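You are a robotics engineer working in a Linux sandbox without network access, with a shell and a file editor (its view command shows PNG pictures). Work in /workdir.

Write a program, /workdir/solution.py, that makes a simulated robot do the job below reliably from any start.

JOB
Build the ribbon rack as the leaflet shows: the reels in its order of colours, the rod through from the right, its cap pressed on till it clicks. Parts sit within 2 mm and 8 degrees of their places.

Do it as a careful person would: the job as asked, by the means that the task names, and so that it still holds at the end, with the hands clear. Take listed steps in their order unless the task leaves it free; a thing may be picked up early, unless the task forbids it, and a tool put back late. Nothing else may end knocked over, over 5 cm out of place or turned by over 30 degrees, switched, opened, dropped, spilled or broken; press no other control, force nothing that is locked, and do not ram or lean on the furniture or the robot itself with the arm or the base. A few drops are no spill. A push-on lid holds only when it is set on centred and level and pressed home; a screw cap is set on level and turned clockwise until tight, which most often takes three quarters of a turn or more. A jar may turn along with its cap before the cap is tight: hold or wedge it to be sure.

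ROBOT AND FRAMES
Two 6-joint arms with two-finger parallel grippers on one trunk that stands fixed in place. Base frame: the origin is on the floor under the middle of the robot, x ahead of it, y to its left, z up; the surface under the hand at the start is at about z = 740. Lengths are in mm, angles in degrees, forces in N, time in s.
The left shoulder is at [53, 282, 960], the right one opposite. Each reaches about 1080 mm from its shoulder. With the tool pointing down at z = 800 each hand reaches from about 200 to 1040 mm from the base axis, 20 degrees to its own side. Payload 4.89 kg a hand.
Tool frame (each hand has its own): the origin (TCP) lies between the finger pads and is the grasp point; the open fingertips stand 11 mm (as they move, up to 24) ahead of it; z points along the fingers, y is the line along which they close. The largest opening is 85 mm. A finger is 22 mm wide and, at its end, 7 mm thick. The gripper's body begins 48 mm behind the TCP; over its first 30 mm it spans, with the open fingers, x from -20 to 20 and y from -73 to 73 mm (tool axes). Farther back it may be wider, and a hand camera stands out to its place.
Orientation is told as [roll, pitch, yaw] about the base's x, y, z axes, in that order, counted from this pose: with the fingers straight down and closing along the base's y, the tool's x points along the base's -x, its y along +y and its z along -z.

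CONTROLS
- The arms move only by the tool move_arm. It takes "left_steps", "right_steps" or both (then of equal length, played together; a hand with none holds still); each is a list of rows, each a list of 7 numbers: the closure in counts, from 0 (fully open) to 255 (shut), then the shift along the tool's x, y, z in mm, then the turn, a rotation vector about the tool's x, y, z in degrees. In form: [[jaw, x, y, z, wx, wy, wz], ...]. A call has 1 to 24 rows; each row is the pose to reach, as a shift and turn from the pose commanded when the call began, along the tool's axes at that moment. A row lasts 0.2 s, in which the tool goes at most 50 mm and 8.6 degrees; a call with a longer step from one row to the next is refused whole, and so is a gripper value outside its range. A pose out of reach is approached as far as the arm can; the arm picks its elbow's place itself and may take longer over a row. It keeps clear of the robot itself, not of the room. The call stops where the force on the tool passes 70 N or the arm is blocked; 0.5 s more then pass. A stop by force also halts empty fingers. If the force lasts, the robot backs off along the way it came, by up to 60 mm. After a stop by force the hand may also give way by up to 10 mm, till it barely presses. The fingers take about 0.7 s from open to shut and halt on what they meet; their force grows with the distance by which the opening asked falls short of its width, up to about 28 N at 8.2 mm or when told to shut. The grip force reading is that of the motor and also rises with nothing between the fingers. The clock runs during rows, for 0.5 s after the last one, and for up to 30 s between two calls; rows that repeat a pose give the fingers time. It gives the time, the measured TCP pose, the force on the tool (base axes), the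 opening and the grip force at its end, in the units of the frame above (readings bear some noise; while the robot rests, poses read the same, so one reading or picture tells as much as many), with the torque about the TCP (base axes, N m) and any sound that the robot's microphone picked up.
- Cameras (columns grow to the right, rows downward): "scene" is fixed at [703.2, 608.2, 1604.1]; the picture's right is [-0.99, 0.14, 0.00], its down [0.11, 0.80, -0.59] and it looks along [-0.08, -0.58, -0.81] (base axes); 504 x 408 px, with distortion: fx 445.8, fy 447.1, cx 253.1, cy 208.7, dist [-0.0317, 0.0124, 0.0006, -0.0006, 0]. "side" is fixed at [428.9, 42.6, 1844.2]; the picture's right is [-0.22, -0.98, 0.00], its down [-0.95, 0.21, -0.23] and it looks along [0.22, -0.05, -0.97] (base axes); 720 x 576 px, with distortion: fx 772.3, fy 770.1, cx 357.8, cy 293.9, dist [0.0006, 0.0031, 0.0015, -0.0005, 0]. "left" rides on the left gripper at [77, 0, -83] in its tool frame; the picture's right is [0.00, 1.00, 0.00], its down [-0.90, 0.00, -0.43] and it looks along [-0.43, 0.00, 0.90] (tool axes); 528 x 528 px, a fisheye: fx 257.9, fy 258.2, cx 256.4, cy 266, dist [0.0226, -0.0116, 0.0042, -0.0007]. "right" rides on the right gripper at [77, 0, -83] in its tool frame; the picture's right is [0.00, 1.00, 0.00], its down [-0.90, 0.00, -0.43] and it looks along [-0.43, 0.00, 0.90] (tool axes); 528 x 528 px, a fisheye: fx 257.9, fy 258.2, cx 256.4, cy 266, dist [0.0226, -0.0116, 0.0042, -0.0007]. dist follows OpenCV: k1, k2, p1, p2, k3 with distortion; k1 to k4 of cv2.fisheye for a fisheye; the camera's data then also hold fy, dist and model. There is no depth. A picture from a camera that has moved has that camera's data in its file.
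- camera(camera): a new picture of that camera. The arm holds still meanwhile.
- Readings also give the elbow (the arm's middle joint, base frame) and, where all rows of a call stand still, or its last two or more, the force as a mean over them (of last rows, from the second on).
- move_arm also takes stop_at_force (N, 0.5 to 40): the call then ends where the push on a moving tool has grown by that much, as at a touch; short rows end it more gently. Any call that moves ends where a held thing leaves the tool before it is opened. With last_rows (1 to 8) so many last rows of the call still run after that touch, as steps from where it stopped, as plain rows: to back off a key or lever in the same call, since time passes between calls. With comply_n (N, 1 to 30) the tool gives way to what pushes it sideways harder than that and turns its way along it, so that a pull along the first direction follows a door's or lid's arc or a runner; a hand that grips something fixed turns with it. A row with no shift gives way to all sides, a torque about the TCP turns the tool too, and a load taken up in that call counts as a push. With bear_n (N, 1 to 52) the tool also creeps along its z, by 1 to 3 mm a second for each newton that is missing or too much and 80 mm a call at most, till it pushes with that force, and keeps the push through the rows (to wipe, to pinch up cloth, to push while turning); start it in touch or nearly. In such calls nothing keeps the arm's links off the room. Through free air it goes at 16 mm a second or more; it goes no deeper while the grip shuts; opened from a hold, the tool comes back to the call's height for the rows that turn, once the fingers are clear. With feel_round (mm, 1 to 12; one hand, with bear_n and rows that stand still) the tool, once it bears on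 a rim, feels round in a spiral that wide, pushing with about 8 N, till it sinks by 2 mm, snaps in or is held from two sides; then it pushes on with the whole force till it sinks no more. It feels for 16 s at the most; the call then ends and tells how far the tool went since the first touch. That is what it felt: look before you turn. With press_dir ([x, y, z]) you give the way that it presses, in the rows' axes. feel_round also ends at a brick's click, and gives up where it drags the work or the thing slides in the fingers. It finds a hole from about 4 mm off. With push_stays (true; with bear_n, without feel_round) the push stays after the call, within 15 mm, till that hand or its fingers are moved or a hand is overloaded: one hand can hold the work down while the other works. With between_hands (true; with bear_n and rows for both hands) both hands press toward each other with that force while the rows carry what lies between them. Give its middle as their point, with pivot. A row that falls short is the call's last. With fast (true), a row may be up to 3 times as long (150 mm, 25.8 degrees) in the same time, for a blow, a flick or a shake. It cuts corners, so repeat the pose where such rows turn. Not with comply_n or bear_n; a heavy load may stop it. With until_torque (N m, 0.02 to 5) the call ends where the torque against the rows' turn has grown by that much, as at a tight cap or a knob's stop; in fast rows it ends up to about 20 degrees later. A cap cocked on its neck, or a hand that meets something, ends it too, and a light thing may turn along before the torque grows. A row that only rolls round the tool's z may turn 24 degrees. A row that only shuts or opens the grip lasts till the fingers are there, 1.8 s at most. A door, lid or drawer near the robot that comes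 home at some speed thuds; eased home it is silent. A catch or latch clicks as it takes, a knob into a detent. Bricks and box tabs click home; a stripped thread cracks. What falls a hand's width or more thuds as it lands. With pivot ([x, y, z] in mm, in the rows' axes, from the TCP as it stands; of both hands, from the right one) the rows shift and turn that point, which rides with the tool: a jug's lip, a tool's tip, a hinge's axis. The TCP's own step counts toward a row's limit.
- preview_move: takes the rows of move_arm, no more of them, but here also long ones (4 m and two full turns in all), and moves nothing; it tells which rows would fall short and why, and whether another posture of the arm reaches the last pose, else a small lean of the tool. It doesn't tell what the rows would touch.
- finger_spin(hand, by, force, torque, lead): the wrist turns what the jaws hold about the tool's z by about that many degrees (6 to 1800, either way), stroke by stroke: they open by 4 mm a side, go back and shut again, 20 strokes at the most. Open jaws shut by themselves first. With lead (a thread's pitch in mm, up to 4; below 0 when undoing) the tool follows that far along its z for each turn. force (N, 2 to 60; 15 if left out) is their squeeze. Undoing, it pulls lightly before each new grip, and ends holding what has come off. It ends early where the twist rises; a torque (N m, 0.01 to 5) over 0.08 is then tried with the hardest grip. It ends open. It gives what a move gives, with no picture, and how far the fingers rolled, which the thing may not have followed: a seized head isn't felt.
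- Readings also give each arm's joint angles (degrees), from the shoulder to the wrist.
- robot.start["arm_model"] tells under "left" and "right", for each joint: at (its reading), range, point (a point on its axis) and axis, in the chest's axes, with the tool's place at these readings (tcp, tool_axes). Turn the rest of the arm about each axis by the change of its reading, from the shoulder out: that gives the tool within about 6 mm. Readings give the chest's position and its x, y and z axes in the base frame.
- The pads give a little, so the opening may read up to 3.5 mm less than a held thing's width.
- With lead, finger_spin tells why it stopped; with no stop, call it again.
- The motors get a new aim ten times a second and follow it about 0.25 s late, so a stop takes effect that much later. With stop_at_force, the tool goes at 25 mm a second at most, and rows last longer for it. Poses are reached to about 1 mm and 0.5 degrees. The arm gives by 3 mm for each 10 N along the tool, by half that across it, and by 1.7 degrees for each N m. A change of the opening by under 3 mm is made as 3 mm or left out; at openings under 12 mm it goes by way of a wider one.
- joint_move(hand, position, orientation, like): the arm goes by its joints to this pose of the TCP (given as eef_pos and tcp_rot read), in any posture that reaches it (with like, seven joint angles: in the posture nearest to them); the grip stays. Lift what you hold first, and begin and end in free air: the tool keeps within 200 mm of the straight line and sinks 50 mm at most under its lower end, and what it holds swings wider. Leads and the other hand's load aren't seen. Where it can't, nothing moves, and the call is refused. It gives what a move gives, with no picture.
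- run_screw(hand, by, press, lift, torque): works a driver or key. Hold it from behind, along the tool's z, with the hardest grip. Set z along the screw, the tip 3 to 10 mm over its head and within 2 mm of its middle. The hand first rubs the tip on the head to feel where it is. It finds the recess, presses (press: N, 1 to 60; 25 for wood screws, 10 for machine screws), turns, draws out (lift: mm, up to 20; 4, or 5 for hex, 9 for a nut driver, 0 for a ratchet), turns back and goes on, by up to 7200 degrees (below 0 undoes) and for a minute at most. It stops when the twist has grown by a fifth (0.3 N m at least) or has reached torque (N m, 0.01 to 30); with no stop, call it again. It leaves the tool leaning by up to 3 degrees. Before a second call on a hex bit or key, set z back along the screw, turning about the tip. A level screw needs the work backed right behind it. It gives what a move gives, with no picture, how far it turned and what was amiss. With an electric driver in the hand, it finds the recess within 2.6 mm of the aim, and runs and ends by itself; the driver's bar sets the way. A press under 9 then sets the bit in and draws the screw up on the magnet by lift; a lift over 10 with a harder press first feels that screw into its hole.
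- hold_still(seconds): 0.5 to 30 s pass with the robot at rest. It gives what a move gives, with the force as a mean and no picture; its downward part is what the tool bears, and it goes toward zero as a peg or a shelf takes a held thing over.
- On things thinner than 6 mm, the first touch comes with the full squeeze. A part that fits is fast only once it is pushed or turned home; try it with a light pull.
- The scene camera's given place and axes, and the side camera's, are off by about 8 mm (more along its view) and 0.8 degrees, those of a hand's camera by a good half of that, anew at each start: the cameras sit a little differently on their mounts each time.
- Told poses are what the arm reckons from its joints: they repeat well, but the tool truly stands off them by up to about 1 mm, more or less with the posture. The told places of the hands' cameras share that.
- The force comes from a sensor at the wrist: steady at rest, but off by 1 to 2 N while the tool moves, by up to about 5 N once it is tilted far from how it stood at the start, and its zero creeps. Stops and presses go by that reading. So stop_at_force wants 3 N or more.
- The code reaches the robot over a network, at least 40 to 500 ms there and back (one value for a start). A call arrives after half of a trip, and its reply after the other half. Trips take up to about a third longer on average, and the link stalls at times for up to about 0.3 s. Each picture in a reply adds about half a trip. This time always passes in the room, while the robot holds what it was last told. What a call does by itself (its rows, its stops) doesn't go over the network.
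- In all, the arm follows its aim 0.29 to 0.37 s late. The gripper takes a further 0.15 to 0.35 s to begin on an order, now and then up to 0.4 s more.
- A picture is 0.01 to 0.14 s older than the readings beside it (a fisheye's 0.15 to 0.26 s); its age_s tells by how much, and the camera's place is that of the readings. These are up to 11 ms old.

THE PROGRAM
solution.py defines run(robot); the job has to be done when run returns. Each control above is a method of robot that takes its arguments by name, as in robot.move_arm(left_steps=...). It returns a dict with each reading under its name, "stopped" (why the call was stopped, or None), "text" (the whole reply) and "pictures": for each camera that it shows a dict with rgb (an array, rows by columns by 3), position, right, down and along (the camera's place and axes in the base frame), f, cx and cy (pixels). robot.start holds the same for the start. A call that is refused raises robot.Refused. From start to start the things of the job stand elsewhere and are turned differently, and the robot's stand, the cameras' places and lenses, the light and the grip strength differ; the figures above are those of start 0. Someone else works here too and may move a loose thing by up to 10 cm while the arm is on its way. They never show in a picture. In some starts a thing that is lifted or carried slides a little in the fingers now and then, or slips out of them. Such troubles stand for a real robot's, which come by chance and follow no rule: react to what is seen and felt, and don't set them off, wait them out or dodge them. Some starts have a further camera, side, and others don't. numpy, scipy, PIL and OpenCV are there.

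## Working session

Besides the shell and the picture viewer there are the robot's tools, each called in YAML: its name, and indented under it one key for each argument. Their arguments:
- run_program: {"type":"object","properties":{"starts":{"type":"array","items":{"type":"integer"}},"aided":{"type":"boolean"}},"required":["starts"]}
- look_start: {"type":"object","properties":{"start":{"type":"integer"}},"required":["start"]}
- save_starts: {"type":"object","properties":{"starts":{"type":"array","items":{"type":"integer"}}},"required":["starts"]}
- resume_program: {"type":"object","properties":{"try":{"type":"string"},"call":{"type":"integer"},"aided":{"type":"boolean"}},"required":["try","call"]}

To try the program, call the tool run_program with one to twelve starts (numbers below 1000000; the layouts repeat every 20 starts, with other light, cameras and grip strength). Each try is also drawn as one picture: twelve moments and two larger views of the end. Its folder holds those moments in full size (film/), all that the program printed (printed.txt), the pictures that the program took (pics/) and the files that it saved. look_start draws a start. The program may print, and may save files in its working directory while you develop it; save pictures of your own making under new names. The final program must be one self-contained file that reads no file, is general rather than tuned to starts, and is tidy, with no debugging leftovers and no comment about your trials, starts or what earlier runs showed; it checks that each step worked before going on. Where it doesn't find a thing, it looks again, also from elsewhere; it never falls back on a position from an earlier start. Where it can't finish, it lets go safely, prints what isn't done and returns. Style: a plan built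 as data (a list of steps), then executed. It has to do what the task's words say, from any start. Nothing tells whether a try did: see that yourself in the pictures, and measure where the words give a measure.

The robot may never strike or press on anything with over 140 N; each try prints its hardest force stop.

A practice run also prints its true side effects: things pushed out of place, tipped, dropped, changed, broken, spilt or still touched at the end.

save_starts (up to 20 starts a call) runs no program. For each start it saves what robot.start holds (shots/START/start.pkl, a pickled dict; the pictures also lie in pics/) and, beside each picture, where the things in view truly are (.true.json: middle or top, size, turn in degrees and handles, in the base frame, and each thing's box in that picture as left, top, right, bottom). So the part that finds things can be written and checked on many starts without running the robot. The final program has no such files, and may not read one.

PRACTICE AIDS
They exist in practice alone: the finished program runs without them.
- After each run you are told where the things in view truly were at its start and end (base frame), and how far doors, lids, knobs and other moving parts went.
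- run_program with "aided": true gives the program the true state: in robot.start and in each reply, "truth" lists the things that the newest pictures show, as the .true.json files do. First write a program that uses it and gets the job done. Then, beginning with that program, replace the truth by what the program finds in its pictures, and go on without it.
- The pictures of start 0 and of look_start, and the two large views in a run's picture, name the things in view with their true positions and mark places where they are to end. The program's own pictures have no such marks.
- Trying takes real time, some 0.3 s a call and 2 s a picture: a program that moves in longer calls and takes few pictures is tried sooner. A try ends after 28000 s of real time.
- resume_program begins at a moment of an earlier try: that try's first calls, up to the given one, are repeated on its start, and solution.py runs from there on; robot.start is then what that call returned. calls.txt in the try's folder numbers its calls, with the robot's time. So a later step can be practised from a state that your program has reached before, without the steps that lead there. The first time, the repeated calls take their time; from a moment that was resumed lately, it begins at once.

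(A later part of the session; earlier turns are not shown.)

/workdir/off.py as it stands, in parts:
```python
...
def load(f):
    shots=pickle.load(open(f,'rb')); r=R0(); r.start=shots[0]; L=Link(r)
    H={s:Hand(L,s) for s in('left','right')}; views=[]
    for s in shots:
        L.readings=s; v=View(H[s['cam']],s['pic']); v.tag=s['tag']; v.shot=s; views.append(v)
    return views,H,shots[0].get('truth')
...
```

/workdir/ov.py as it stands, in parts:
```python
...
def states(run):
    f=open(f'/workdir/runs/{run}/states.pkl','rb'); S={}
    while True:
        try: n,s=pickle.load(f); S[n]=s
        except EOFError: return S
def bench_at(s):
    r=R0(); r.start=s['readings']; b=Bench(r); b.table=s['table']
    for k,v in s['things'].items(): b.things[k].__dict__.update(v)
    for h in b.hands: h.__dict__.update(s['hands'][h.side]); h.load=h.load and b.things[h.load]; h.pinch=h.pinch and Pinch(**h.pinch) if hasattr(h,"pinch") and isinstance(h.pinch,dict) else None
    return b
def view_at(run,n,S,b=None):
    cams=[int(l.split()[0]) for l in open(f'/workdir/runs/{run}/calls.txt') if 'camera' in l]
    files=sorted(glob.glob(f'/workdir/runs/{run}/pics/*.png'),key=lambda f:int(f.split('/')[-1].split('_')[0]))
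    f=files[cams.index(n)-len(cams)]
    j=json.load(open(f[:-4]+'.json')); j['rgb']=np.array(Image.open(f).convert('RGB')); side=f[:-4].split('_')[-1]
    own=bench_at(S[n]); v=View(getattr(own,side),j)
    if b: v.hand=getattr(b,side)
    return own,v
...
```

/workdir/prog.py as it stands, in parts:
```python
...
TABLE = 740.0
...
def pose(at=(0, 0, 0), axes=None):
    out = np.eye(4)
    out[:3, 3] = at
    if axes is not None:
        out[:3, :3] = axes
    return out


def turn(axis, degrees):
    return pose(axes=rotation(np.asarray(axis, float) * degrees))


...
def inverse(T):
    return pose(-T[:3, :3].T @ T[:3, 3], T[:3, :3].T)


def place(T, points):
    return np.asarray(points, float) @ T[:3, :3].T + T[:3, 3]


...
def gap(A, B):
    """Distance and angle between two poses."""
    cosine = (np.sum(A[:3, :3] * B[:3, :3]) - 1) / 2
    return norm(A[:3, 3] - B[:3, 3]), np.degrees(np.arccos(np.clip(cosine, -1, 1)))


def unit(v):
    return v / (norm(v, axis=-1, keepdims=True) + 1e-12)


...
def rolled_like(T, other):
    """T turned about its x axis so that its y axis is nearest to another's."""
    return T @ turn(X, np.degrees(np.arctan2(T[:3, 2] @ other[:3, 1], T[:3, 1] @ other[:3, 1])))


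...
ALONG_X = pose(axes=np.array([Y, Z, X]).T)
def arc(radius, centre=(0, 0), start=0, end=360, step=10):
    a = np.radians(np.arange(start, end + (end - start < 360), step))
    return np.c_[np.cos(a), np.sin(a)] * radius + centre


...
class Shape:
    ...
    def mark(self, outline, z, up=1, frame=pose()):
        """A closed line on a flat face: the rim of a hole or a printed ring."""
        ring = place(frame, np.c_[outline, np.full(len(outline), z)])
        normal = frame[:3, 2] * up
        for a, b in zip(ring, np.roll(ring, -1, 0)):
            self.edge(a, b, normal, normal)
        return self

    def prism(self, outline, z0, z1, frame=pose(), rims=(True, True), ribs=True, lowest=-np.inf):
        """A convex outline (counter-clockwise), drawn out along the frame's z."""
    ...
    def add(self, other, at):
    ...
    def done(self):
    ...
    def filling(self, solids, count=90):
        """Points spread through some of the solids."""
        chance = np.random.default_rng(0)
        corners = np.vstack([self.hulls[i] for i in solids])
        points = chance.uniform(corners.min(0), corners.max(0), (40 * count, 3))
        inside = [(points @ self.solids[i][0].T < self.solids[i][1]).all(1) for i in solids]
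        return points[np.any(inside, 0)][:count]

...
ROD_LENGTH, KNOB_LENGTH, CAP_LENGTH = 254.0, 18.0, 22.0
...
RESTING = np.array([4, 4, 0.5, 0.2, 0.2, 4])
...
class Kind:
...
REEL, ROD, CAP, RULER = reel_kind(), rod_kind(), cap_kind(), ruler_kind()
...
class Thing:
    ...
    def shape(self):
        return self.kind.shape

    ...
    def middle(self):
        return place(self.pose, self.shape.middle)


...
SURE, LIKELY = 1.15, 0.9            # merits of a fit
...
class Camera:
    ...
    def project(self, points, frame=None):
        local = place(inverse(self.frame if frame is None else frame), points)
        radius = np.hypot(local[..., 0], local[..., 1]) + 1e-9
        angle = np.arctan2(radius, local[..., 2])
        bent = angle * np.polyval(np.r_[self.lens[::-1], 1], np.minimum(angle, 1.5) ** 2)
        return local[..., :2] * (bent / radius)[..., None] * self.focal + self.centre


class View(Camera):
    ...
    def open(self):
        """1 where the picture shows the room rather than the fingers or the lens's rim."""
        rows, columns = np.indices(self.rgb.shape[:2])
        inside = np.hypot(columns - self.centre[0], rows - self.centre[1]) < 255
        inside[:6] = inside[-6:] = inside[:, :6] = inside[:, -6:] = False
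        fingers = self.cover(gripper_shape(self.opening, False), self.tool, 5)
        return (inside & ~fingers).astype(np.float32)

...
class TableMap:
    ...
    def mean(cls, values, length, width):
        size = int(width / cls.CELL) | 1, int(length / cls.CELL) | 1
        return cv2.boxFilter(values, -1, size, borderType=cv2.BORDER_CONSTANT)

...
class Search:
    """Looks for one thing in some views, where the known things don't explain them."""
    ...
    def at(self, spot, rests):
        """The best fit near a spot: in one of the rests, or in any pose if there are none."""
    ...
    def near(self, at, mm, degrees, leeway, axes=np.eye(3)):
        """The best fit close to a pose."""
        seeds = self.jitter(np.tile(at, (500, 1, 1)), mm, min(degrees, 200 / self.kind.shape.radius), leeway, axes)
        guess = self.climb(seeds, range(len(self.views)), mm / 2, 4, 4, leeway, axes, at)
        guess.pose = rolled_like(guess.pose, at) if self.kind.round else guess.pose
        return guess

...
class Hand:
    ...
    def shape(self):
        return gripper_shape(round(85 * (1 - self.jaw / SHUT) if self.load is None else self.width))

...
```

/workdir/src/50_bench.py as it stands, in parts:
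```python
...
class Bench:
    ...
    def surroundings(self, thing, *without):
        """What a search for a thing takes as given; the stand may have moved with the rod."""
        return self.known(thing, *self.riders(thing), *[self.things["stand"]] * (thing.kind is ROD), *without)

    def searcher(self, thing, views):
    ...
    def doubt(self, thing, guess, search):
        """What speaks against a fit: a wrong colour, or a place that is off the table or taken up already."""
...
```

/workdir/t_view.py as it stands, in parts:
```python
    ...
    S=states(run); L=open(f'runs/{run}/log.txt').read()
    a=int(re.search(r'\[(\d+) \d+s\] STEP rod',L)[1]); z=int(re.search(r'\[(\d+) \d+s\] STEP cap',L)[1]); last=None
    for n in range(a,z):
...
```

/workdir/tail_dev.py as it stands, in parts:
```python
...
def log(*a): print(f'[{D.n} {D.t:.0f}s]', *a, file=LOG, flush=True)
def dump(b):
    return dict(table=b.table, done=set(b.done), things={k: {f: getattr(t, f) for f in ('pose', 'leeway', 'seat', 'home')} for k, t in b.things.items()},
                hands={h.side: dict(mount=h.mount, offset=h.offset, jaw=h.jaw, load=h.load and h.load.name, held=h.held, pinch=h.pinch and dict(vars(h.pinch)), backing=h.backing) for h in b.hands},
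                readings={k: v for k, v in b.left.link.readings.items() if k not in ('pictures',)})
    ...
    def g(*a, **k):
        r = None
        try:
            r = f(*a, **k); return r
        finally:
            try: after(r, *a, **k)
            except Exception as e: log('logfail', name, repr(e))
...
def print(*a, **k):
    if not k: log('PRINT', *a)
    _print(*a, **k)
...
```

```bash
cd /workdir && export OMP_NUM_THREADS=1 OPENBLAS_NUM_THREADS=1 && python3 - <<'E'
from ov import *
for run,a,z in (('032_start135',562,577),('032_start138',347,362)):
    S=states(run); print(run)
    for n in range(a,z):
        r=S[n]['readings']; print(n,np.array(r['left_eef_pos']),np.array(r['left_tcp_rot']),np.array(r['right_eef_pos']),np.array(r['right_tcp_rot']),(r.get('stopped') or '')[:60], [l[:150] for l in r['text'].split('\n') if 'short' in l or 'reach' in l or 'clear' in l])
E
```

```text
032_start135
562 [587.  -35.8 904.9] [  0.3 -19.8 -27.3] [ 574.8 -300.4  806.3] [   0.2    0.5 -107.3]  []
563 [587.  -35.8 904.9] [  0.3 -19.8 -27.3] [ 585.5 -263.5  806.8] [   0.     0.1 -107.3] stopped in row 11 (right hand): the force on the tool change []
564 [587.  -35.8 904.9] [  0.3 -19.8 -27.3] [ 585.5 -263.5  806.8] [   0.     0.1 -107.3]  []
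565 [ 565.7 -183.6 1007.7] [  0.   -7.1 -72. ] [ 585.6 -263.7  806.6] [   0.     0.2 -107.4]  []
566 [ 565.7 -183.6 1007.7] [  0.   -7.1 -72. ] [ 585.6 -263.7  806.6] [   0.     0.2 -107.4]  []
567 [ 495.3 -194.5  851.1] [  0.3 -61.9 -32.5] [ 585.6 -263.6  806.6] [   0.     0.2 -107.4]  []
568 [ 495.3 -194.5  851.1] [  0.3 -61.9 -32.5] [ 585.6 -263.6  806.6] [   0.     0.2 -107.4]  []
569 [ 495.3 -194.5  851.1] [  0.3 -61.9 -32.5] [ 585.6 -263.6  806.6] [   0.     0.2 -107.4]  []
570 [ 495.4 -194.5  851.2] [  0.4 -61.9 -32.6] [ 583.8 -271.7  807.5] [   0.1   -0.4 -107.2]  []
571 [ 538.1 -193.   976.2] [  3.7 -16.7 -53.9] [ 583.9 -271.6  807.5] [   0.1   -0.4 -107.2]  ['left hand out of reach, approached as far as the arm can: row 9 (row 9: the arm would meet the other arm; short by 5.0 mm and 2.0 degrees)']
572 [ 538.2 -193.   976. ] [  3.7 -16.8 -53.9] [ 583.9 -271.7  807.5] [   0.1   -0.4 -107.2]  ['left hand out of reach, approached as far as the arm can: row 2 (row 2: the arm would meet the other arm; short by 17.0 mm and 6.0 degrees)']
573 [ 538.2 -193.   976. ] [  3.7 -16.8 -53.9] [ 583.9 -271.7  807.5] [   0.1   -0.4 -107.2]  ['left hand out of reach, approached as far as the arm can: row 2 (row 2: the arm would meet the other arm; short by 17.0 mm and 6.0 degrees)']
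574 [ 538.2 -193.   975.9] [  3.7 -16.8 -53.9] [ 548.8 -385.   806.8] [   0.1   -0.5 -107.3]  []
575 [ 538.2 -192.9  975.9] [  3.7 -16.8 -53.9] [ 538.2 -422.8  807.4] [   0.1   -0.6 -107.3]  []
576 [ 538.2 -193.   975.9] [  3.7 -16.8 -53.9] [ 538.2 -422.7  807.3] [   0.1   -0.6 -107.3]  []
032_start138
347 [593.3  28.4 903.2] [  0.4 -20.2  -1.5] [ 698.7 -216.1  805.1] [  0.3  -0.6 -81.1]  []
348 [593.3  28.5 903.2] [  0.4 -20.2  -1.5] [ 693.6 -182.   805.1] [ -0.1  -0.7 -81.1] stopped in row 9 (right hand): the force on the tool changed []
349 [593.3  28.5 903.2] [  0.4 -20.2  -1.5] [ 693.6 -182.   805.1] [ -0.1  -0.7 -81.1]  []
350 [ 581.2 -133.8  917.7] [  0.  -35.1 -16.1] [ 693.8 -182.   804.9] [ -0.3  -0.3 -81.1]  []
351 [ 581.2 -133.8  917.7] [  0.  -35.1 -16.1] [ 693.8 -182.   804.9] [ -0.3  -0.3 -81.1]  []
352 [ 580.4 -122.7  912.8] [  0.  -37.  -21.1] [ 693.7 -182.2  804.9] [ -0.3  -0.3 -81.1]  []
353 [ 580.4 -122.7  912.8] [  0.  -37.  -21.1] [ 693.7 -182.2  804.9] [ -0.3  -0.3 -81.1]  []
354 [ 580.4 -122.7  912.8] [  0.  -37.  -21.1] [ 693.7 -182.2  804.9] [ -0.3  -0.3 -81.1]  []
355 [ 580.4 -122.5  912.9] [  0.  -37.  -21.1] [ 694.8 -190.1  805.9] [ -0.1  -0.8 -81.5]  []
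356 [ 598.2 -124.6  947.1] [  1.8 -26.2 -26.2] [ 694.8 -190.1  805.9] [ -0.1  -0.8 -81.5]  ['left hand out of reach, approached as far as the arm can: row 4 (row 4: the arm would meet the other arm; short by 21.0 mm and 6.0 degrees)']
357 [ 598.2 -124.6  947. ] [  1.8 -26.2 -26.2] [ 694.8 -190.1  805.9] [ -0.1  -0.8 -81.5]  ['left hand out of reach, approached as far as the arm can: row 2 (row 2: the arm would meet the other arm; short by 20.0 mm and 6.0 degrees)']
358 [ 598.2 -124.6  947. ] [  1.8 -26.2 -26.2] [ 694.8 -190.1  805.9] [ -0.1  -0.8 -81.5]  ['left hand out of reach, approached as far as the arm can: row 2 (row 2: the arm would meet the other arm; short by 20.0 mm and 6.0 degrees)']
359 [ 598.1 -124.6  947. ] [  1.8 -26.2 -26.2] [ 712.4 -308.1  807. ] [ -0.1  -0.8 -81.6]  []
360 [ 598.1 -124.6  947. ] [  1.8 -26.2 -26.2] [ 717.7 -342.6  805.3] [ -0.1  -0.8 -81.6]  []
361 [ 598.1 -124.6  947. ] [  1.8 -26.2 -26.2] [ 717.7 -342.6  805.4] [ -0.1  -0.8 -81.6]  []
```

```bash
cd /workdir && export OMP_NUM_THREADS=1 OPENBLAS_NUM_THREADS=1 && cat mx.py t_shows.py && python3 mx.py 032_start131:390:cap 032_start131:406:cap 032_start131:410:cap 032_start131:414:cap 032_start131:429:cap 032_start131:433:cap -r
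```

```text
# usage: mx.py RUN:call[:thing] ... [-r] [-hN] : one crop (about the thing, or the middle) from each, with the world as known after that call
from ov import *
ims=[]; raw='-r' in sys.argv; half=([int(a[2:]) for a in sys.argv if a.startswith('-h')] or [140])[0]; k=max(1,round(280/half)); cache={}
for a in [a for a in sys.argv[1:] if a[0]!='-']:
    r,n,*name=a.split(':'); n=int(n); run=glob.glob(f'/workdir/runs/{r}*')[0].split('/')[-1]
    S=cache.get(run) or cache.setdefault(run,states(run)); b,v=view_at(run,n,S)
    im=draw(v,[] if raw else [(t.shape,t.pose) for t in b.known(b.room)]+[(b.things[x].shape,b.things[x].pose) for x in name if b.things[x].leeway is None],scale=k)
    c=v.project(b.things[name[0]].middle) if name else np.array([264,280]); c=np.clip((c*k).astype(int),half*k,(528-half)*k)
    im=im[c[1]-half*k:c[1]+half*k,c[0]-half*k:c[0]+half*k].copy(); cv2.putText(im,a,(5,20),0,.6,(0,255,255),2); ims.append(im)
m=min(len(ims),3 if len(ims)!=4 else 2)
while len(ims)%m: ims.append(ims[0]*0)
out=np.vstack([np.hstack(ims[i:i+m]) for i in range(0,len(ims),m)]); z=min(1,1260/out.shape[1]); cv2.imwrite("/workdir/v/a.png",cv2.resize(out,None,fx=z,fy=z,interpolation=cv2.INTER_AREA))
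# usage: t_shows.py RUN word [from to] : re-runs the logged sights of things whose name holds the word
from ov import *
import re,time
run=glob.glob(f'/workdir/runs/{sys.argv[1]}*')[0].split('/')[-1]; S=states(run); lo,hi=map(int,(sys.argv[3:5] or (0,9999)))
seen=set()
for l in open(f'/workdir/runs/{run}/log.txt'):
    m=re.match(r'\[(\d+) \d+s\]   sight (.*?) m-?\d',l)
    if not m or not re.search(sys.argv[2],m[2]) or not lo<=int(m[1])<=hi or m[1] in seen: continue
    n=int(m[1]); seen.add(m[1])
    own,v=view_at(run,n,S); b=bench_at(S[n-1]); t=b.things[m[2]]; old=own.things[m[2]]
    for h,o in zip(b.hands,own.hands): h.link.readings=o.link.readings
    if t.leeway is None: continue
    e=re.search(r'err\[(.*)\]',l); true=old.middle-np.array(e[1].split(),float) if e else None
    t0=time.time(); ok=b.shows(t,[v],4,3); d,a=gap(t.pose if not t.kind.round else rolled_like(t.pose,old.pose),old.pose)
    if d>1.5 or a>4 or ok!=(old.leeway is not None) or '-v' in sys.argv: print(n,m[2],l[m.end()-2:m.end()+10],'->',ok,f'changed {d:.0f}mm {a:.0f}deg','err',None if true is None else (t.middle-true).round(1),t.pose[:3,0].round(2),f'{time.time()-t0:.1f}s')
print(len(seen),'sights')
```

View /workdir/v/a.png

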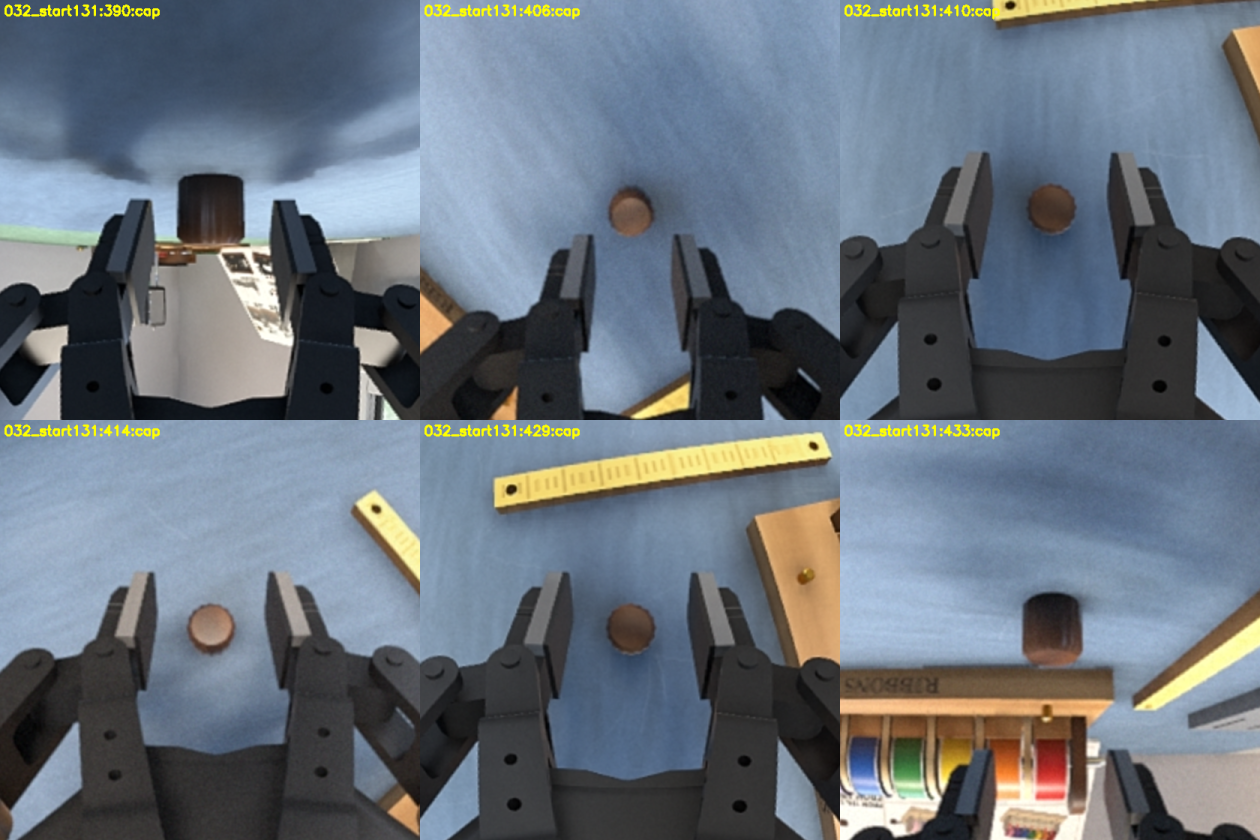

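```bash
cd /workdir && export OMP_NUM_THREADS=1 OPENBLAS_NUM_THREADS=1 && cat > t_rival.py <<'E'
# replays logged sights with a poor fit; prints where a rival wins
from ov import *
import re,os
runs=sorted(os.path.basename(r) for r in glob.glob('runs/0*') if re.match('0(19|25|31|32)',os.path.basename(r)))[int(sys.argv[1])::2]
out=[]
for run in runs:
  S=states(run); seen=set()
  for l in open(f'/workdir/runs/{run}/log.txt'):
    m=re.match(r'\[(\d+) \d+s\]   sight (.*?) m\S+ q(\S+)',l)
    if not m or m[2]=='base' or float(m[3])>0.72 or m[1] in seen: continue
    n=int(m[1]); seen.add(m[1])
    own,v=view_at(run,n,S); b=bench_at(S[n-1]); t=b.things[m[2]]
    for h,o in zip(b.hands,own.hands): h.link.readings=o.link.readings
    if t.leeway is None: continue
    if abs(S[n-1]['readings']['time']-S[n]['readings']['time'])>30: pass
    s=b.searcher(t,[v]); g=s.near(t.pose,4,3,t.leeway)
    if g.quality>=0.7: continue
    r=s.at(place(t.pose,t.kind.filling.mean(0))[:2],t.kind.rests); r.merit-=b.doubt(t,r,s)
    if r.merit>max(SURE,g.merit+0.1):
        d=norm(place(g.pose,t.shape.middle)-place(r.pose,t.shape.middle)); a=min(gap(rolled_like(r.pose@w,g.pose) if t.kind.round else r.pose@w,g.pose)[1] for w in t.kind.twins)
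        print(run[:3]+run[9:],n,m[2],f'm{g.merit:.2f} q{g.quality:.2f} n{g.support} up{g.pose[2,0]:.0f} -> m{r.merit:.2f} q{r.quality:.2f} n{r.support} up{r.pose[2,0]:.0f}  {d:.0f}mm {a:.0f}deg',flush=True)
E
python3 t_rival.py 0 > /tmp/r0 2>&1 & python3 t_rival.py 1 > /tmp/r1 2>&1; wait; sort /tmp/r0 /tmp/r1 | awk '{print}' | grep -v " [0-3]mm [0-5]deg"; sort /tmp/r0 /tmp/r1 | grep -c " [0-3]mm [0-5]deg"
```

```text
019113 502 cap m1.60 q0.58 n28 up0 -> m1.70 q0.60 n30 up-0  3mm 180deg
019113 517 cap m1.76 q0.58 n28 up0 -> m2.08 q0.88 n51 up-0  1mm 180deg
019113 519 cap m1.71 q0.56 n27 up0 -> m2.07 q0.88 n51 up-0  2mm 180deg
019113 521 cap m1.46 q0.42 n20 up0 -> m1.78 q0.65 n34 up-0  3mm 180deg
019113 536 cap m1.78 q0.62 n30 up0 -> m1.98 q0.79 n46 up-0  1mm 180deg
019113 538 cap m1.77 q0.62 n30 up0 -> m1.99 q0.81 n47 up-0  1mm 180deg
019113 540 cap m1.58 q0.52 n25 up0 -> m1.78 q0.65 n34 up-0  2mm 180deg
019113 559 cap m1.79 q0.62 n30 up0 -> m1.98 q0.81 n47 up-0  1mm 180deg
019113 561 cap m1.74 q0.60 n29 up0 -> m2.05 q0.86 n50 up-0  1mm 180deg
019113 563 cap m1.60 q0.52 n25 up0 -> m1.71 q0.60 n31 up0  3mm 180deg
019113 577 cap m1.76 q0.60 n29 up0 -> m1.99 q0.81 n47 up-0  2mm 180deg
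019113 579 cap m1.76 q0.60 n29 up0 -> m2.03 q0.84 n49 up0  1mm 180deg
019113 581 cap m1.54 q0.46 n22 up0 -> m1.68 q0.56 n29 up0  2mm 180deg
019113 597 cap m1.73 q0.58 n28 up0 -> m1.92 q0.74 n43 up-0  1mm 180deg
019113 599 cap m1.68 q0.58 n28 up0 -> m1.78 q0.65 n34 up-0  2mm 180deg
019113 613 cap m1.75 q0.58 n28 up0 -> m1.95 q0.78 n45 up-0  1mm 180deg
019113 617 cap m1.56 q0.48 n23 up0 -> m1.66 q0.54 n28 up0  2mm 180deg
019113 631 cap m1.78 q0.62 n30 up0 -> m1.93 q0.76 n44 up-0  1mm 180deg
019114 423 cap m1.65 q0.57 n28 up0 -> m1.83 q0.75 n42 up0  1mm 177deg
019114 442 cap m1.63 q0.56 n27 up-0 -> m1.91 q0.81 n46 up-0  2mm 180deg
019114 444 cap m1.58 q0.52 n25 up-0 -> m1.87 q0.75 n41 up-0  2mm 179deg
019114 450 cap m1.41 q0.54 n32 up0 -> m1.97 q0.90 n44 up-0  1mm 180deg
019114 453 cap m1.65 q0.58 n28 up0 -> m1.81 q0.70 n39 up0  2mm 180deg
019114 471 cap m1.59 q0.50 n24 up0 -> m1.96 q0.82 n47 up-0  2mm 180deg
019114 473 cap m1.61 q0.54 n26 up0 -> m1.80 q0.67 n37 up-0  1mm 178deg
019114 475 cap m1.56 q0.47 n23 up0 -> m1.86 q0.73 n41 up-0  1mm 178deg
019114 480 cap m1.63 q0.56 n27 up0 -> m1.84 q0.71 n40 up-0  2mm 180deg
019114 482 cap m1.43 q0.46 n22 up0 -> m1.54 q0.52 n26 up-0  2mm 180deg
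019114 498 cap m1.59 q0.52 n25 up-0 -> m1.83 q0.74 n42 up-0  2mm 180deg
019114 500 cap m1.60 q0.54 n26 up0 -> m1.84 q0.73 n41 up-0  1mm 179deg
019114 502 cap m1.51 q0.44 n21 up-0 -> m1.82 q0.71 n39 up-0  1mm 178deg
019114 507 cap m1.59 q0.51 n25 up-0 -> m1.88 q0.77 n43 up-0  2mm 180deg
019114 509 cap m1.65 q0.56 n27 up-0 -> m1.88 q0.75 n43 up-0  1mm 180deg
019114 511 cap m1.48 q0.53 n25 up-0 -> m1.59 q0.58 n29 up-0  2mm 180deg
019114 528 cap m1.60 q0.51 n25 up0 -> m1.94 q0.82 n46 up-0  2mm 180deg
019114 530 cap m1.54 q0.48 n23 up0 -> m1.90 q0.77 n43 up-0  2mm 179deg
019114 532 cap m1.66 q0.58 n28 up-0 -> m1.76 q0.65 n36 up-0  2mm 178deg
019114 534 cap m1.60 q0.54 n26 up0 -> m1.98 q0.86 n48 up-0  1mm 177deg
019114 539 cap m1.61 q0.58 n28 up0 -> m1.85 q0.75 n42 up-0  1mm 178deg
019114 543 cap m1.58 q0.52 n25 up0 -> m1.84 q0.73 n40 up0  2mm 180deg
019114 545 cap m1.53 q0.46 n22 up0 -> m1.77 q0.63 n34 up-0  1mm 180deg
019114 547 cap m1.62 q0.52 n25 up0 -> m1.80 q0.69 n38 up-0  1mm 180deg
019114 565 cap m1.62 q0.56 n27 up-0 -> m1.85 q0.75 n42 up0  2mm 180deg
019114 567 cap m1.56 q0.52 n25 up-0 -> m1.95 q0.84 n47 up-0  2mm 180deg
019114 569 cap m1.45 q0.46 n22 up-0 -> m1.68 q0.66 n33 up-0  2mm 178deg
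019114 573 cap m1.44 q0.56 n33 up0 -> m1.97 q0.88 n43 up-0  1mm 180deg
019114 576 cap m1.61 q0.56 n27 up0 -> m1.92 q0.80 n45 up-0  2mm 180deg
019114 594 cap m1.58 q0.52 n25 up-0 -> m1.85 q0.75 n43 up-0  2mm 180deg
019117 348 rod m1.30 q0.58 n46 up0 -> m1.43 q0.53 n50 up0  15mm 2deg
025120 199 divider 2 m0.65 q0.20 n11 up0 -> m1.23 q0.39 n21 up0  39mm 2deg
025120 256 divider 2 m0.65 q0.20 n11 up0 -> m1.25 q0.39 n21 up0  39mm 2deg
025120 285 divider 2 m1.36 q0.46 n33 up0 -> m1.46 q0.52 n29 up-0  18mm 90deg
025120 287 divider 2 m1.34 q0.46 n33 up0 -> m1.44 q0.52 n29 up0  16mm 90deg
025120 304 divider 2 m1.36 q0.46 n34 up0 -> m1.51 q0.57 n33 up-0  11mm 90deg
025122 141 divider 1 m1.41 q0.46 n46 up-0 -> m2.02 q0.85 n84 up-0  4mm 180deg
025122 143 divider 1 m1.19 q0.38 n38 up-0 -> m2.08 q0.90 n89 up-0  4mm 180deg
025122 150 divider 1 m-0.43 q0.02 n2 up-0 -> m1.77 q0.75 n15 up0  27mm 119deg
025122 158 divider 1 m0.93 q0.39 n36 up0 -> m2.11 q0.95 n94 up0  13mm 90deg
025122 160 divider 1 m1.00 q0.40 n37 up0 -> m2.13 q0.95 n94 up0  13mm 90deg
025122 162 divider 1 m0.98 q0.45 n41 up0 -> m2.04 q0.89 n78 up0  12mm 90deg
025122 166 divider 1 m1.01 q0.37 n34 up0 -> m2.16 q0.97 n96 up-0  13mm 90deg
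025122 168 divider 1 m0.87 q0.33 n30 up0 -> m1.91 q0.81 n71 up-0  13mm 90deg
025122 409 rod m1.56 q0.45 n48 up-0 -> m1.67 q0.54 n62 up0  15mm 2deg
025122 75 right cheek m1.81 q0.67 n56 up-0 -> m2.15 q0.95 n59 up0  6mm 180deg
025122 85 right cheek m1.45 q0.57 n51 up0 -> m1.93 q0.92 n84 up-0  5mm 180deg
025122 87 right cheek m1.38 q0.57 n60 up0 -> m1.92 q0.97 n102 up-0  8mm 180deg
025124 193 divider 3 m1.40 q0.49 n49 up-0 -> m2.14 q0.98 n97 up-0  3mm 180deg
025124 195 divider 3 m1.27 q0.40 n40 up0 -> m2.13 q0.95 n94 up-0  1mm 180deg
025124 203 divider 3 m1.24 q0.38 n38 up1 -> m2.25 q0.97 n95 up1  2mm 179deg
025124 206 divider 3 m1.18 q0.38 n28 up1 -> m2.31 q1.00 n74 up1  1mm 180deg
025124 208 divider 3 m1.12 q0.34 n25 up1 -> m2.33 q1.00 n74 up1  0mm 180deg
025124 220 divider 3 m-0.34 q0.08 n7 up0 -> m2.14 q0.94 n96 up-0  70mm 90deg
025124 227 divider 3 m0.97 q0.38 n35 up-0 -> m2.08 q0.93 n92 up-0  13mm 90deg
025124 229 divider 3 m0.99 q0.40 n37 up0 -> m2.12 q0.97 n96 up-0  13mm 90deg
025124 231 divider 3 m0.93 q0.35 n32 up0 -> m2.08 q0.98 n86 up-0  13mm 90deg
025124 238 divider 3 m0.93 q0.38 n35 up0 -> m2.09 q0.93 n92 up0  13mm 90deg
025124 241 divider 3 m0.99 q0.38 n35 up0 -> m2.10 q0.94 n93 up-0  13mm 90deg
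025124 243 divider 3 m0.96 q0.37 n34 up0 -> m2.09 q0.97 n85 up-0  13mm 90deg
025124 252 divider 3 m0.94 q0.39 n36 up0 -> m2.15 q0.96 n95 up0  13mm 90deg
025124 255 divider 3 m1.05 q0.42 n39 up0 -> m2.12 q0.96 n95 up-0  13mm 90deg
025124 257 divider 3 m0.98 q0.38 n35 up0 -> m1.97 q0.91 n80 up-0  13mm 90deg
025124 264 divider 3 m0.90 q0.37 n34 up0 -> m2.18 q0.98 n97 up0  13mm 90deg
025124 267 divider 3 m1.00 q0.39 n36 up0 -> m2.07 q0.94 n93 up-0  13mm 90deg
025124 269 divider 3 m0.94 q0.36 n33 up0 -> m1.98 q0.92 n81 up-0  13mm 90deg
025124 276 divider 3 m0.92 q0.38 n35 up0 -> m2.14 q0.96 n95 up0  13mm 90deg
025124 278 divider 3 m0.92 q0.38 n34 up0 -> m2.04 q0.91 n81 up0  13mm 90deg
025124 282 divider 3 m0.93 q0.41 n37 up0 -> m2.13 q0.95 n93 up0  13mm 90deg
025124 284 divider 3 m0.85 q0.36 n32 up0 -> m2.15 q0.99 n89 up0  13mm 90deg
025124 667 cap m1.49 q0.67 n18 up-0 -> m1.70 q0.71 n20 up-0  1mm 104deg
025124 676 cap m1.44 q0.53 n19 up-0 -> m1.78 q0.73 n44 up0  3mm 90deg
025124 678 cap m1.35 q0.52 n25 up0 -> m1.95 q0.82 n28 up-0  5mm 88deg
025124 680 cap m1.42 q0.56 n27 up0 -> m1.95 q0.82 n28 up-0  5mm 86deg
025124 682 cap m1.27 q0.48 n23 up0 -> m1.92 q0.80 n28 up-0  6mm 82deg
025124 697 cap m1.45 q0.48 n23 up0 -> m2.08 q0.91 n31 up-0  4mm 87deg
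025124 699 cap m1.49 q0.59 n29 up-0 -> m1.81 q0.69 n24 up0  5mm 94deg
025124 701 cap m1.40 q0.49 n24 up-0 -> m1.87 q0.77 n37 up-0  3mm 82deg
025124 703 cap m1.51 q0.67 n32 up0 -> m1.93 q0.83 n40 up-0  5mm 87deg
025124 705 cap m1.28 q0.42 n20 up0 -> m1.94 q0.85 n41 up-0  5mm 70deg
025124 708 cap m1.48 q0.57 n28 up-0 -> m1.82 q0.68 n23 up-0  5mm 83deg
025124 712 cap m1.48 q0.56 n27 up-0 -> m2.17 q1.00 n34 up0  5mm 85deg
025124 714 cap m1.38 q0.52 n25 up0 -> m2.10 q0.92 n33 up-0  5mm 84deg
025124 728 cap m1.39 q0.44 n21 up0 -> m2.11 q0.94 n32 up-0  4mm 87deg
025124 730 cap m1.31 q0.50 n24 up0 -> m1.83 q0.69 n24 up0  5mm 111deg
025124 732 cap m1.32 q0.44 n21 up0 -> m1.94 q0.79 n27 up0  7mm 83deg
025124 735 cap m1.39 q0.56 n27 up0 -> m1.92 q0.83 n39 up-0  6mm 82deg
025124 737 cap m1.27 q0.44 n21 up0 -> m1.93 q0.85 n41 up-0  5mm 65deg
025124 740 cap m1.39 q0.49 n24 up0 -> m1.87 q0.75 n36 up0  5mm 79deg
025124 742 cap m1.37 q0.50 n24 up0 -> m2.13 q0.97 n33 up-0  5mm 83deg
025124 744 cap m1.36 q0.52 n25 up0 -> m2.09 q0.92 n33 up-0  6mm 83deg
025124 758 cap m1.51 q0.58 n28 up0 -> m2.03 q0.86 n30 up-0  5mm 86deg
025124 760 cap m1.30 q0.47 n23 up0 -> m1.86 q0.71 n25 up-0  5mm 95deg
025124 762 cap m1.32 q0.44 n21 up0 -> m1.89 q0.81 n39 up-0  5mm 74deg
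025124 765 cap m1.31 q0.47 n23 up0 -> m1.95 q0.88 n42 up-0  4mm 72deg
025124 767 cap m1.21 q0.42 n20 up0 -> m1.97 q0.88 n43 up-0  6mm 58deg
025124 770 cap m1.23 q0.40 n24 up-0 -> m2.16 q1.00 n36 up-0  1mm 112deg
025124 772 cap m1.33 q0.46 n22 up0 -> m2.11 q0.94 n32 up-0  1mm 91deg
025124 774 cap m1.35 q0.52 n25 up0 -> m2.10 q0.92 n33 up-0  5mm 87deg
025124 789 cap m1.42 q0.48 n23 up0 -> m2.18 q1.00 n34 up-0  4mm 88deg
025125 167 divider 4 m0.46 q0.18 n16 up0 -> m1.98 q0.80 n61 up1  35mm 110deg
025126 269 blue reel m0.48 q0.14 n14 up1 -> m1.95 q0.85 n89 up1  38mm 0deg
025127 135 divider 3 m1.37 q0.49 n49 up0 -> m2.09 q0.95 n94 up0  6mm 179deg
025127 137 divider 3 m1.31 q0.43 n43 up-0 -> m2.12 q0.95 n93 up-0  1mm 180deg
025127 142 divider 3 m1.35 q0.48 n48 up-0 -> m2.04 q0.94 n93 up-0  5mm 180deg
025127 144 divider 3 m1.35 q0.49 n49 up0 -> m2.07 q0.96 n95 up0  5mm 180deg
025127 146 divider 3 m1.29 q0.45 n45 up0 -> m2.11 q0.95 n93 up0  4mm 180deg
025127 152 divider 3 m0.12 q0.16 n15 up0 -> m2.06 q0.96 n107 up1  32mm 146deg
031129 384 rod m1.29 q0.66 n50 up0 -> m1.50 q0.71 n58 up0  16mm 2deg
032131 390 cap m1.86 q0.68 n23 up-1 -> m2.06 q0.91 n31 up1  1mm 180deg
032131 395 cap m1.62 q0.64 n32 up1 -> m2.09 q0.95 n39 up-1  0mm 180deg
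032131 410 cap m1.39 q0.42 n16 up-1 -> m1.78 q0.78 n39 up1  2mm 180deg
032131 414 cap m1.66 q0.62 n31 up1 -> m2.13 q0.95 n40 up-1  1mm 180deg
032131 429 cap m1.51 q0.55 n21 up-1 -> m1.72 q0.72 n36 up1  2mm 180deg
032131 433 cap m1.35 q0.51 n30 up1 -> m1.76 q0.78 n38 up-1  3mm 180deg
032131 448 cap m1.50 q0.47 n18 up-1 -> m1.71 q0.74 n37 up1  2mm 180deg
032131 452 cap m1.50 q0.59 n34 up1 -> m1.99 q0.86 n42 up-1  2mm 180deg
032131 469 cap m1.47 q0.47 n18 up-1 -> m1.70 q0.70 n35 up1  2mm 180deg
032131 473 cap m1.39 q0.57 n34 up1 -> m1.72 q0.78 n38 up-1  3mm 180deg
032131 487 cap m1.49 q0.50 n19 up-1 -> m1.71 q0.72 n36 up1  2mm 180deg
032131 491 cap m1.38 q0.56 n33 up1 -> m1.62 q0.67 n33 up-1  3mm 180deg
032132 350 rod m1.45 q0.39 n43 up-0 -> m1.65 q0.54 n63 up0  14mm 2deg
032133 524 ruler m1.15 q0.40 n51 up-0 -> m2.07 q1.00 n133 up0  11mm 45deg
032133 535 ruler m1.40 q0.52 n62 up0 -> m2.15 q1.00 n134 up0  16mm 45deg
032138 445 cap m1.47 q0.57 n34 up-0 -> m1.80 q0.75 n36 up0  1mm 180deg
032138 508 ruler m1.13 q0.39 n47 up-0 -> m2.10 q1.00 n130 up0  11mm 45deg
032138 521 ruler m1.01 q0.37 n45 up-0 -> m2.05 q0.98 n129 up0  11mm 45deg
032138 532 ruler m0.99 q0.24 n28 up-0 -> m2.07 q0.98 n121 up0  12mm 45deg
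032138 543 ruler m0.99 q0.28 n33 up0 -> m2.08 q0.99 n122 up0  12mm 45deg
032138 556 ruler m1.33 q0.57 n65 up0 -> m2.10 q1.00 n127 up0  16mm 45deg
1
```

```bash
cd /workdir && export OMP_NUM_THREADS=1 OPENBLAS_NUM_THREADS=1 && cat > t_cap.py <<'E'
from ov import *
import re,os
ims=[]
for run in ['032_start131','032_start132','032_start134','032_start136','031_start206','031_start207']:
    S=states(run); L=open(f'runs/{run}/log.txt').read(); L=L[L.index('STEP cap'):]
    ns=[int(x) for x in re.findall(r'\[(\d+) \d+s\]   sight cap',L)[:2]]
    for n in ns:
        b,v=view_at(run,n,S); c=v.project(b.things['cap'].middle).round().astype(int)
        im=v.rgb[c[1]-34:c[1]+34,c[0]-34:c[0]+34,::-1]; im=(255*(im/255.)**0.6).astype(np.uint8)
        im=cv2.resize(im,(306,306),interpolation=cv2.INTER_CUBIC); cv2.putText(im,f'{run[9:]}:{n}',(3,14),0,.5,(0,255,255),1); ims.append(im)
cv2.imwrite('v/a.png',np.vstack([np.hstack(ims[i:i+4]) for i in range(0,12,4)]))
E
python3 t_cap.py
```

```text
(no output)
```

View /workdir/v/a.png

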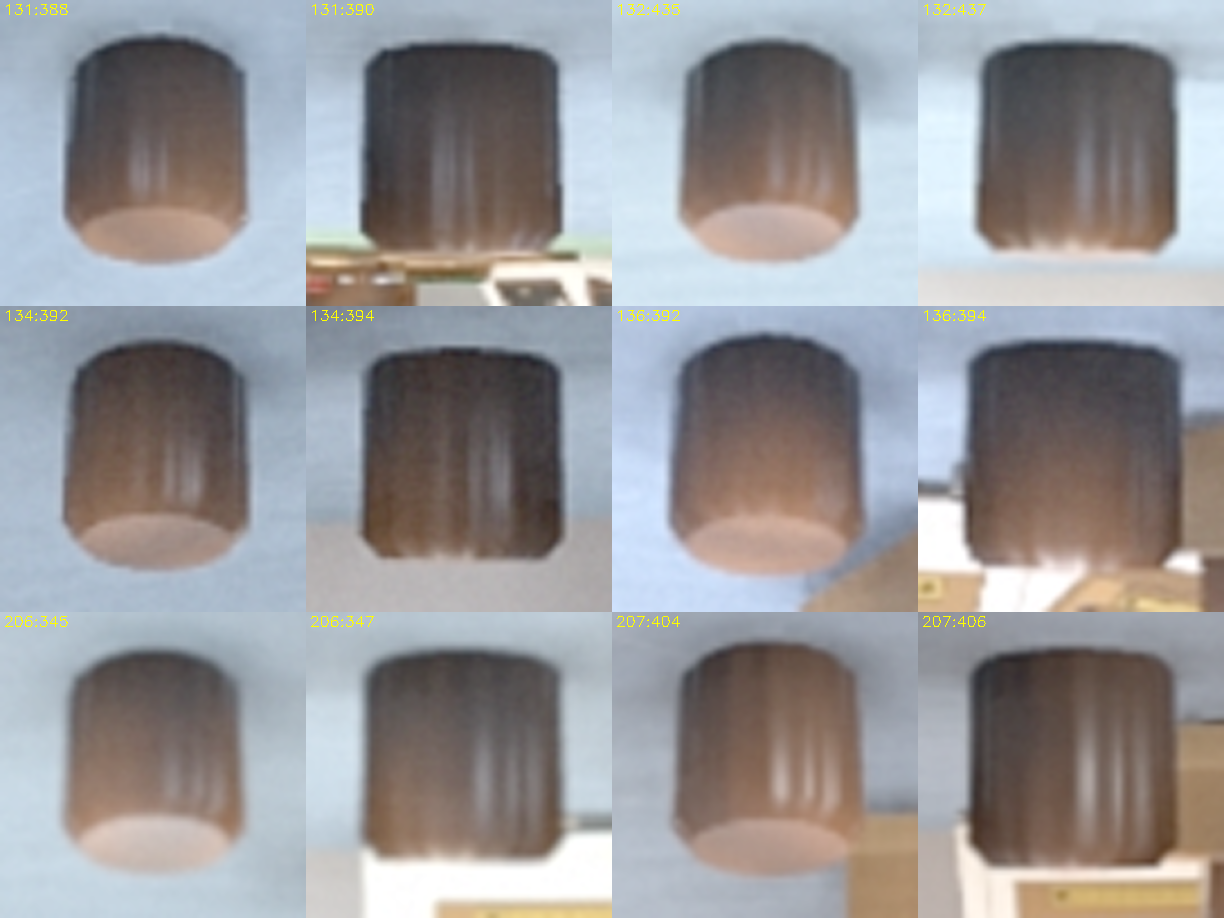

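```bash
cd /workdir && export OMP_NUM_THREADS=1 OPENBLAS_NUM_THREADS=1 && cat > t_cap2.py <<'E'
from ov import *
import re,os
def capkind(step):
    shape = Shape().prism(arc(11.1, step=15), 2 - CAP_LENGTH, 0, ALONG_X, rims=(False, True))
    shape.prism(arc(9, step=15), -CAP_LENGTH, 2 - CAP_LENGTH, ALONG_X, rims=(True, False), ribs=False)
    return Kind(shape.mark(arc(4.2, step=step), 0, 1, ALONG_X).done(),CAP.rests,round=True)
KS=[capkind(s) for s in (30,15,10,6)]
FLIP=pose((-22,0,0))@turn(Z,180)
runs=sorted(os.path.basename(r) for r in glob.glob('runs/0*') if re.match('0(19|25|31|32)',os.path.basename(r)))[int(sys.argv[1])::2]
out=[]
for run in runs:
  S=states(run); seen=set()
  for l in open(f'/workdir/runs/{run}/log.txt'):
    m=re.match(r'\[(\d+) \d+s\]   sight cap m\S+ q(\S+)',l)
    if not m or m[1] in seen: continue
    n=int(m[1]); seen.add(m[1])
    if run=='025_start124' and n>640: continue
    b,v=view_at(run,n,S); t=b.things['cap']
    if t.leeway is None or t.middle[2]>TABLE+14: continue
    row=[]
    for K in KS:
        s=Search(Thing('cap',K,'dark'),[v],b.surroundings(t))
        gs=[s.near(p,2,2,RESTING) for p in (t.pose,t.pose@FLIP)]
        row.append([(g.merit,g.quality) for g in gs])
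    eye=unit(place(inverse(t.pose),v.eye)-t.shape.middle)[0]
    out.append((run,n,round(t.pose[2,0]),eye,np.array(row)))
pickle.dump(out,open(f'v/cap{sys.argv[1]}.pkl','wb'))
E
python3 t_cap2.py 0 & python3 t_cap2.py 1; wait; python3 - <<'E'
import pickle,numpy as np
np.set_printoptions(precision=2,suppress=True,linewidth=170)
R=pickle.load(open('/workdir/v/cap0.pkl','rb'))+pickle.load(open('/workdir/v/cap1.pkl','rb'))
print(len(R))
# orient each case so that hypothesis 0 is the one with the mouth toward the camera
for lo,hi in((0,.15),(.15,.4),(.4,.7),(.7,.93),(.93,1.01)):
    print('cos',lo,hi)
    rows=[]
    for run,n,up,eye,a in R:
        if lo<=abs(eye)<hi:
            d=(a[:,0,0]-a[:,1,0])*np.sign(eye)
            rows.append((d[0],run[:3]+run[9:],n,up,np.sign(eye),d))
    rows.sort(key=lambda r:r[0])
    for r in rows[::max(1,len(rows)//14)]: print('   ',*r[1:])
E
```

```text
184
cos 0 0.15
    031207 406 -1 -1.0 [-0.29 -0.28 -0.29 -0.29]
    019115 440 -1 -1.0 [-0.26 -0.25 -0.26 -0.26]
    031206 347 -1 -1.0 [-0.25 -0.22 -0.25 -0.25]
    032133 433 -1 -1.0 [-0.2  -0.22 -0.22 -0.2 ]
    032138 443 0 1.0 [-0.17 -0.14 -0.14 -0.14]
    019113 488 -1 -1.0 [-0.15 -0.16 -0.16 -0.14]
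    032134 394 -1 -1.0 [-0.13 -0.13 -0.13 -0.15]
    019119 372 -1 -1.0 [-0.1  -0.1  -0.1  -0.09]
    025128 519 -1 -1.0 [-0.07 -0.07 -0.07 -0.07]
    031130 441 -1 -1.0 [-0.06 -0.03 -0.06 -0.03]
    019112 414 -1 -1.0 [-0.05 -0.05 -0.07 -0.03]
    032137 464 -1 -1.0 [-0.05 -0.04 -0.05 -0.05]
    025126 380 -1 -1.0 [-0.03 -0.03 -0.03 -0.03]
    019117 410 -1 -1.0 [-0.02 -0.03 -0.04 -0.03]
    032132 437 -1 -1.0 [-0.02 -0.01 -0.02 -0.01]
    032135 635 -1 -1.0 [-0.01 -0.03 -0.01 -0.  ]
    032139 385 -1 -1.0 [0.03 0.03 0.06 0.03]
    025124 639 -1 -1.0 [0.03 0.03 0.03 0.03]
    032131 390 1 1.0 [ 0.03 -0.03 -0.03  0.03]
    032136 394 -1 -1.0 [0.06 0.   0.06 0.01]
    032138 415 -1 -1.0 [0.09 0.09 0.09 0.08]
cos 0.15 0.4
    031130 439 -1 -1.0 [-0.57 -0.61 -0.84 -0.75]
    019114 573 0 1.0 [-0.54 -0.64 -0.69 -0.7 ]
    032138 445 0 -1.0 [-0.37 -0.47 -0.55 -0.59]
    032131 473 -1 -1.0 [-0.34 -0.44 -0.51 -0.6 ]
    032131 491 -1 -1.0 [-0.3  -0.37 -0.41 -0.47]
    025126 426 0 -1.0 [-0.27 -0.36 -0.44 -0.51]
    019114 413 -1 -1.0 [-0.13 -0.14 -0.13 -0.17]
    025125 468 -1 -1.0 [-0.1  -0.1  -0.1  -0.09]
    032136 402 0 1.0 [0.09 0.11 0.1  0.08]
    025125 477 0 1.0 [ 0.14  0.1   0.05 -0.01]
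    019119 381 0 1.0 [0.17 0.15 0.12 0.09]
    032132 461 0 1.0 [0.17 0.18 0.1  0.05]
cos 0.4 0.7
    031207 404 -1 -1.0 [-0.73 -0.83 -0.93 -0.97]
    025128 536 0 -1.0 [-0.59 -0.72 -0.72 -0.69]
    032138 447 0 -1.0 [-0.56 -0.69 -0.74 -0.78]
    025126 378 -1 -1.0 [-0.51 -0.64 -0.75 -0.82]
    025124 637 -1 -1.0 [-0.44 -0.56 -0.68 -0.78]
    032131 524 0 -1.0 [-0.29 -0.53 -0.52 -0.64]
    019119 383 0 1.0 [0.14 0.17 0.09 0.17]
    019113 581 0 -1.0 [0.16 0.2  0.29 0.41]
    019113 559 0 -1.0 [0.2  0.22 0.15 0.14]
    019113 597 0 -1.0 [0.22 0.32 0.26 0.3 ]
    025126 401 0 1.0 [0.24 0.31 0.32 0.36]
    019114 442 0 -1.0 [0.25 0.3  0.31 0.29]
    032132 463 0 1.0 [0.26 0.28 0.29 0.34]
    025126 445 0 1.0 [0.3  0.32 0.36 0.4 ]
    025126 389 0 1.0 [0.32 0.39 0.4  0.5 ]
    019114 471 0 -1.0 [0.35 0.38 0.39 0.43]
cos 0.7 0.93
    019115 451 0 -1.0 [-0.38 -0.53 -0.64 -0.78]
    032131 418 -1 -1.0 [-0.37 -0.4  -0.48 -0.53]
    032131 495 -1 -1.0 [-0.35 -0.56 -0.64 -0.76]
    032131 520 0 -1.0 [-0.33 -0.51 -0.63 -0.8 ]
    032131 437 -1 -1.0 [-0.32 -0.4  -0.54 -0.68]
    032131 425 -1 -1.0 [-0.28 -0.41 -0.54 -0.73]
    032131 493 -1 -1.0 [-0.23 -0.38 -0.51 -0.67]
    032131 416 -1 -1.0 [-0.22 -0.41 -0.51 -0.59]
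    032131 399 -1 -1.0 [-0.21 -0.33 -0.54 -0.72]
    032131 476 -1 -1.0 [-0.19 -0.43 -0.54 -0.68]
    032134 413 -1 -1.0 [-0.15 -0.34 -0.41 -0.45]
    019114 446 0 -1.0 [-0.02  0.07  0.12  0.28]
    019114 425 0 -1.0 [0.07 0.22 0.27 0.36]
    019114 504 0 -1.0 [0.09 0.18 0.28 0.41]
    019114 511 0 -1.0 [0.1  0.2  0.2  0.26]
    019114 578 0 -1.0 [0.15 0.21 0.26 0.38]
    019114 549 0 -1.0 [0.17 0.22 0.21 0.32]
cos 0.93 1.01
    025122 481 -1 -1.0 [-0.86 -0.84 -0.94 -0.99]
    025122 483 -1 -1.0 [-0.57 -0.78 -0.9  -1.09]
    025122 464 -1 -1.0 [-0.54 -0.79 -0.92 -1.1 ]
    031129 433 -1 -1.0 [-0.51 -0.74 -0.87 -1.07]
    032133 446 -1 -1.0 [-0.5  -0.74 -0.89 -1.13]
    032131 414 -1 -1.0 [-0.47 -0.68 -0.82 -1.03]
    032131 395 -1 -1.0 [-0.46 -0.69 -0.85 -1.02]
    025122 462 -1 -1.0 [-0.45 -0.69 -0.85 -1.06]
    032133 444 -1 -1.0 [-0.45 -0.69 -0.86 -1.07]
    031129 431 -1 -1.0 [-0.43 -0.67 -0.82 -1.03]
    032134 426 -1 -1.0 [-0.41 -0.67 -0.76 -0.99]
    032131 506 -1 -1.0 [-0.39 -0.7  -0.72 -0.97]
    032131 504 -1 -1.0 [-0.34 -0.56 -0.73 -0.94]
    032131 406 -1 -1.0 [-0.27 -0.52 -0.58 -0.78]
    032131 469 1 1.0 [-0.13 -0.39 -0.55 -0.79]
    032131 397 -1 -1.0 [-0.12 -0.31 -0.48 -0.66]
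    032131 487 1 1.0 [-0.05 -0.31 -0.48 -0.71]
    032131 448 1 1.0 [-0.03 -0.29 -0.46 -0.69]
    032134 424 -1 -1.0 [-0.   -0.19 -0.33 -0.55]
    032131 410 1 1.0 [ 0.12 -0.12 -0.26 -0.49]
    032131 429 1 1.0 [ 0.24 -0.   -0.2  -0.41]
```

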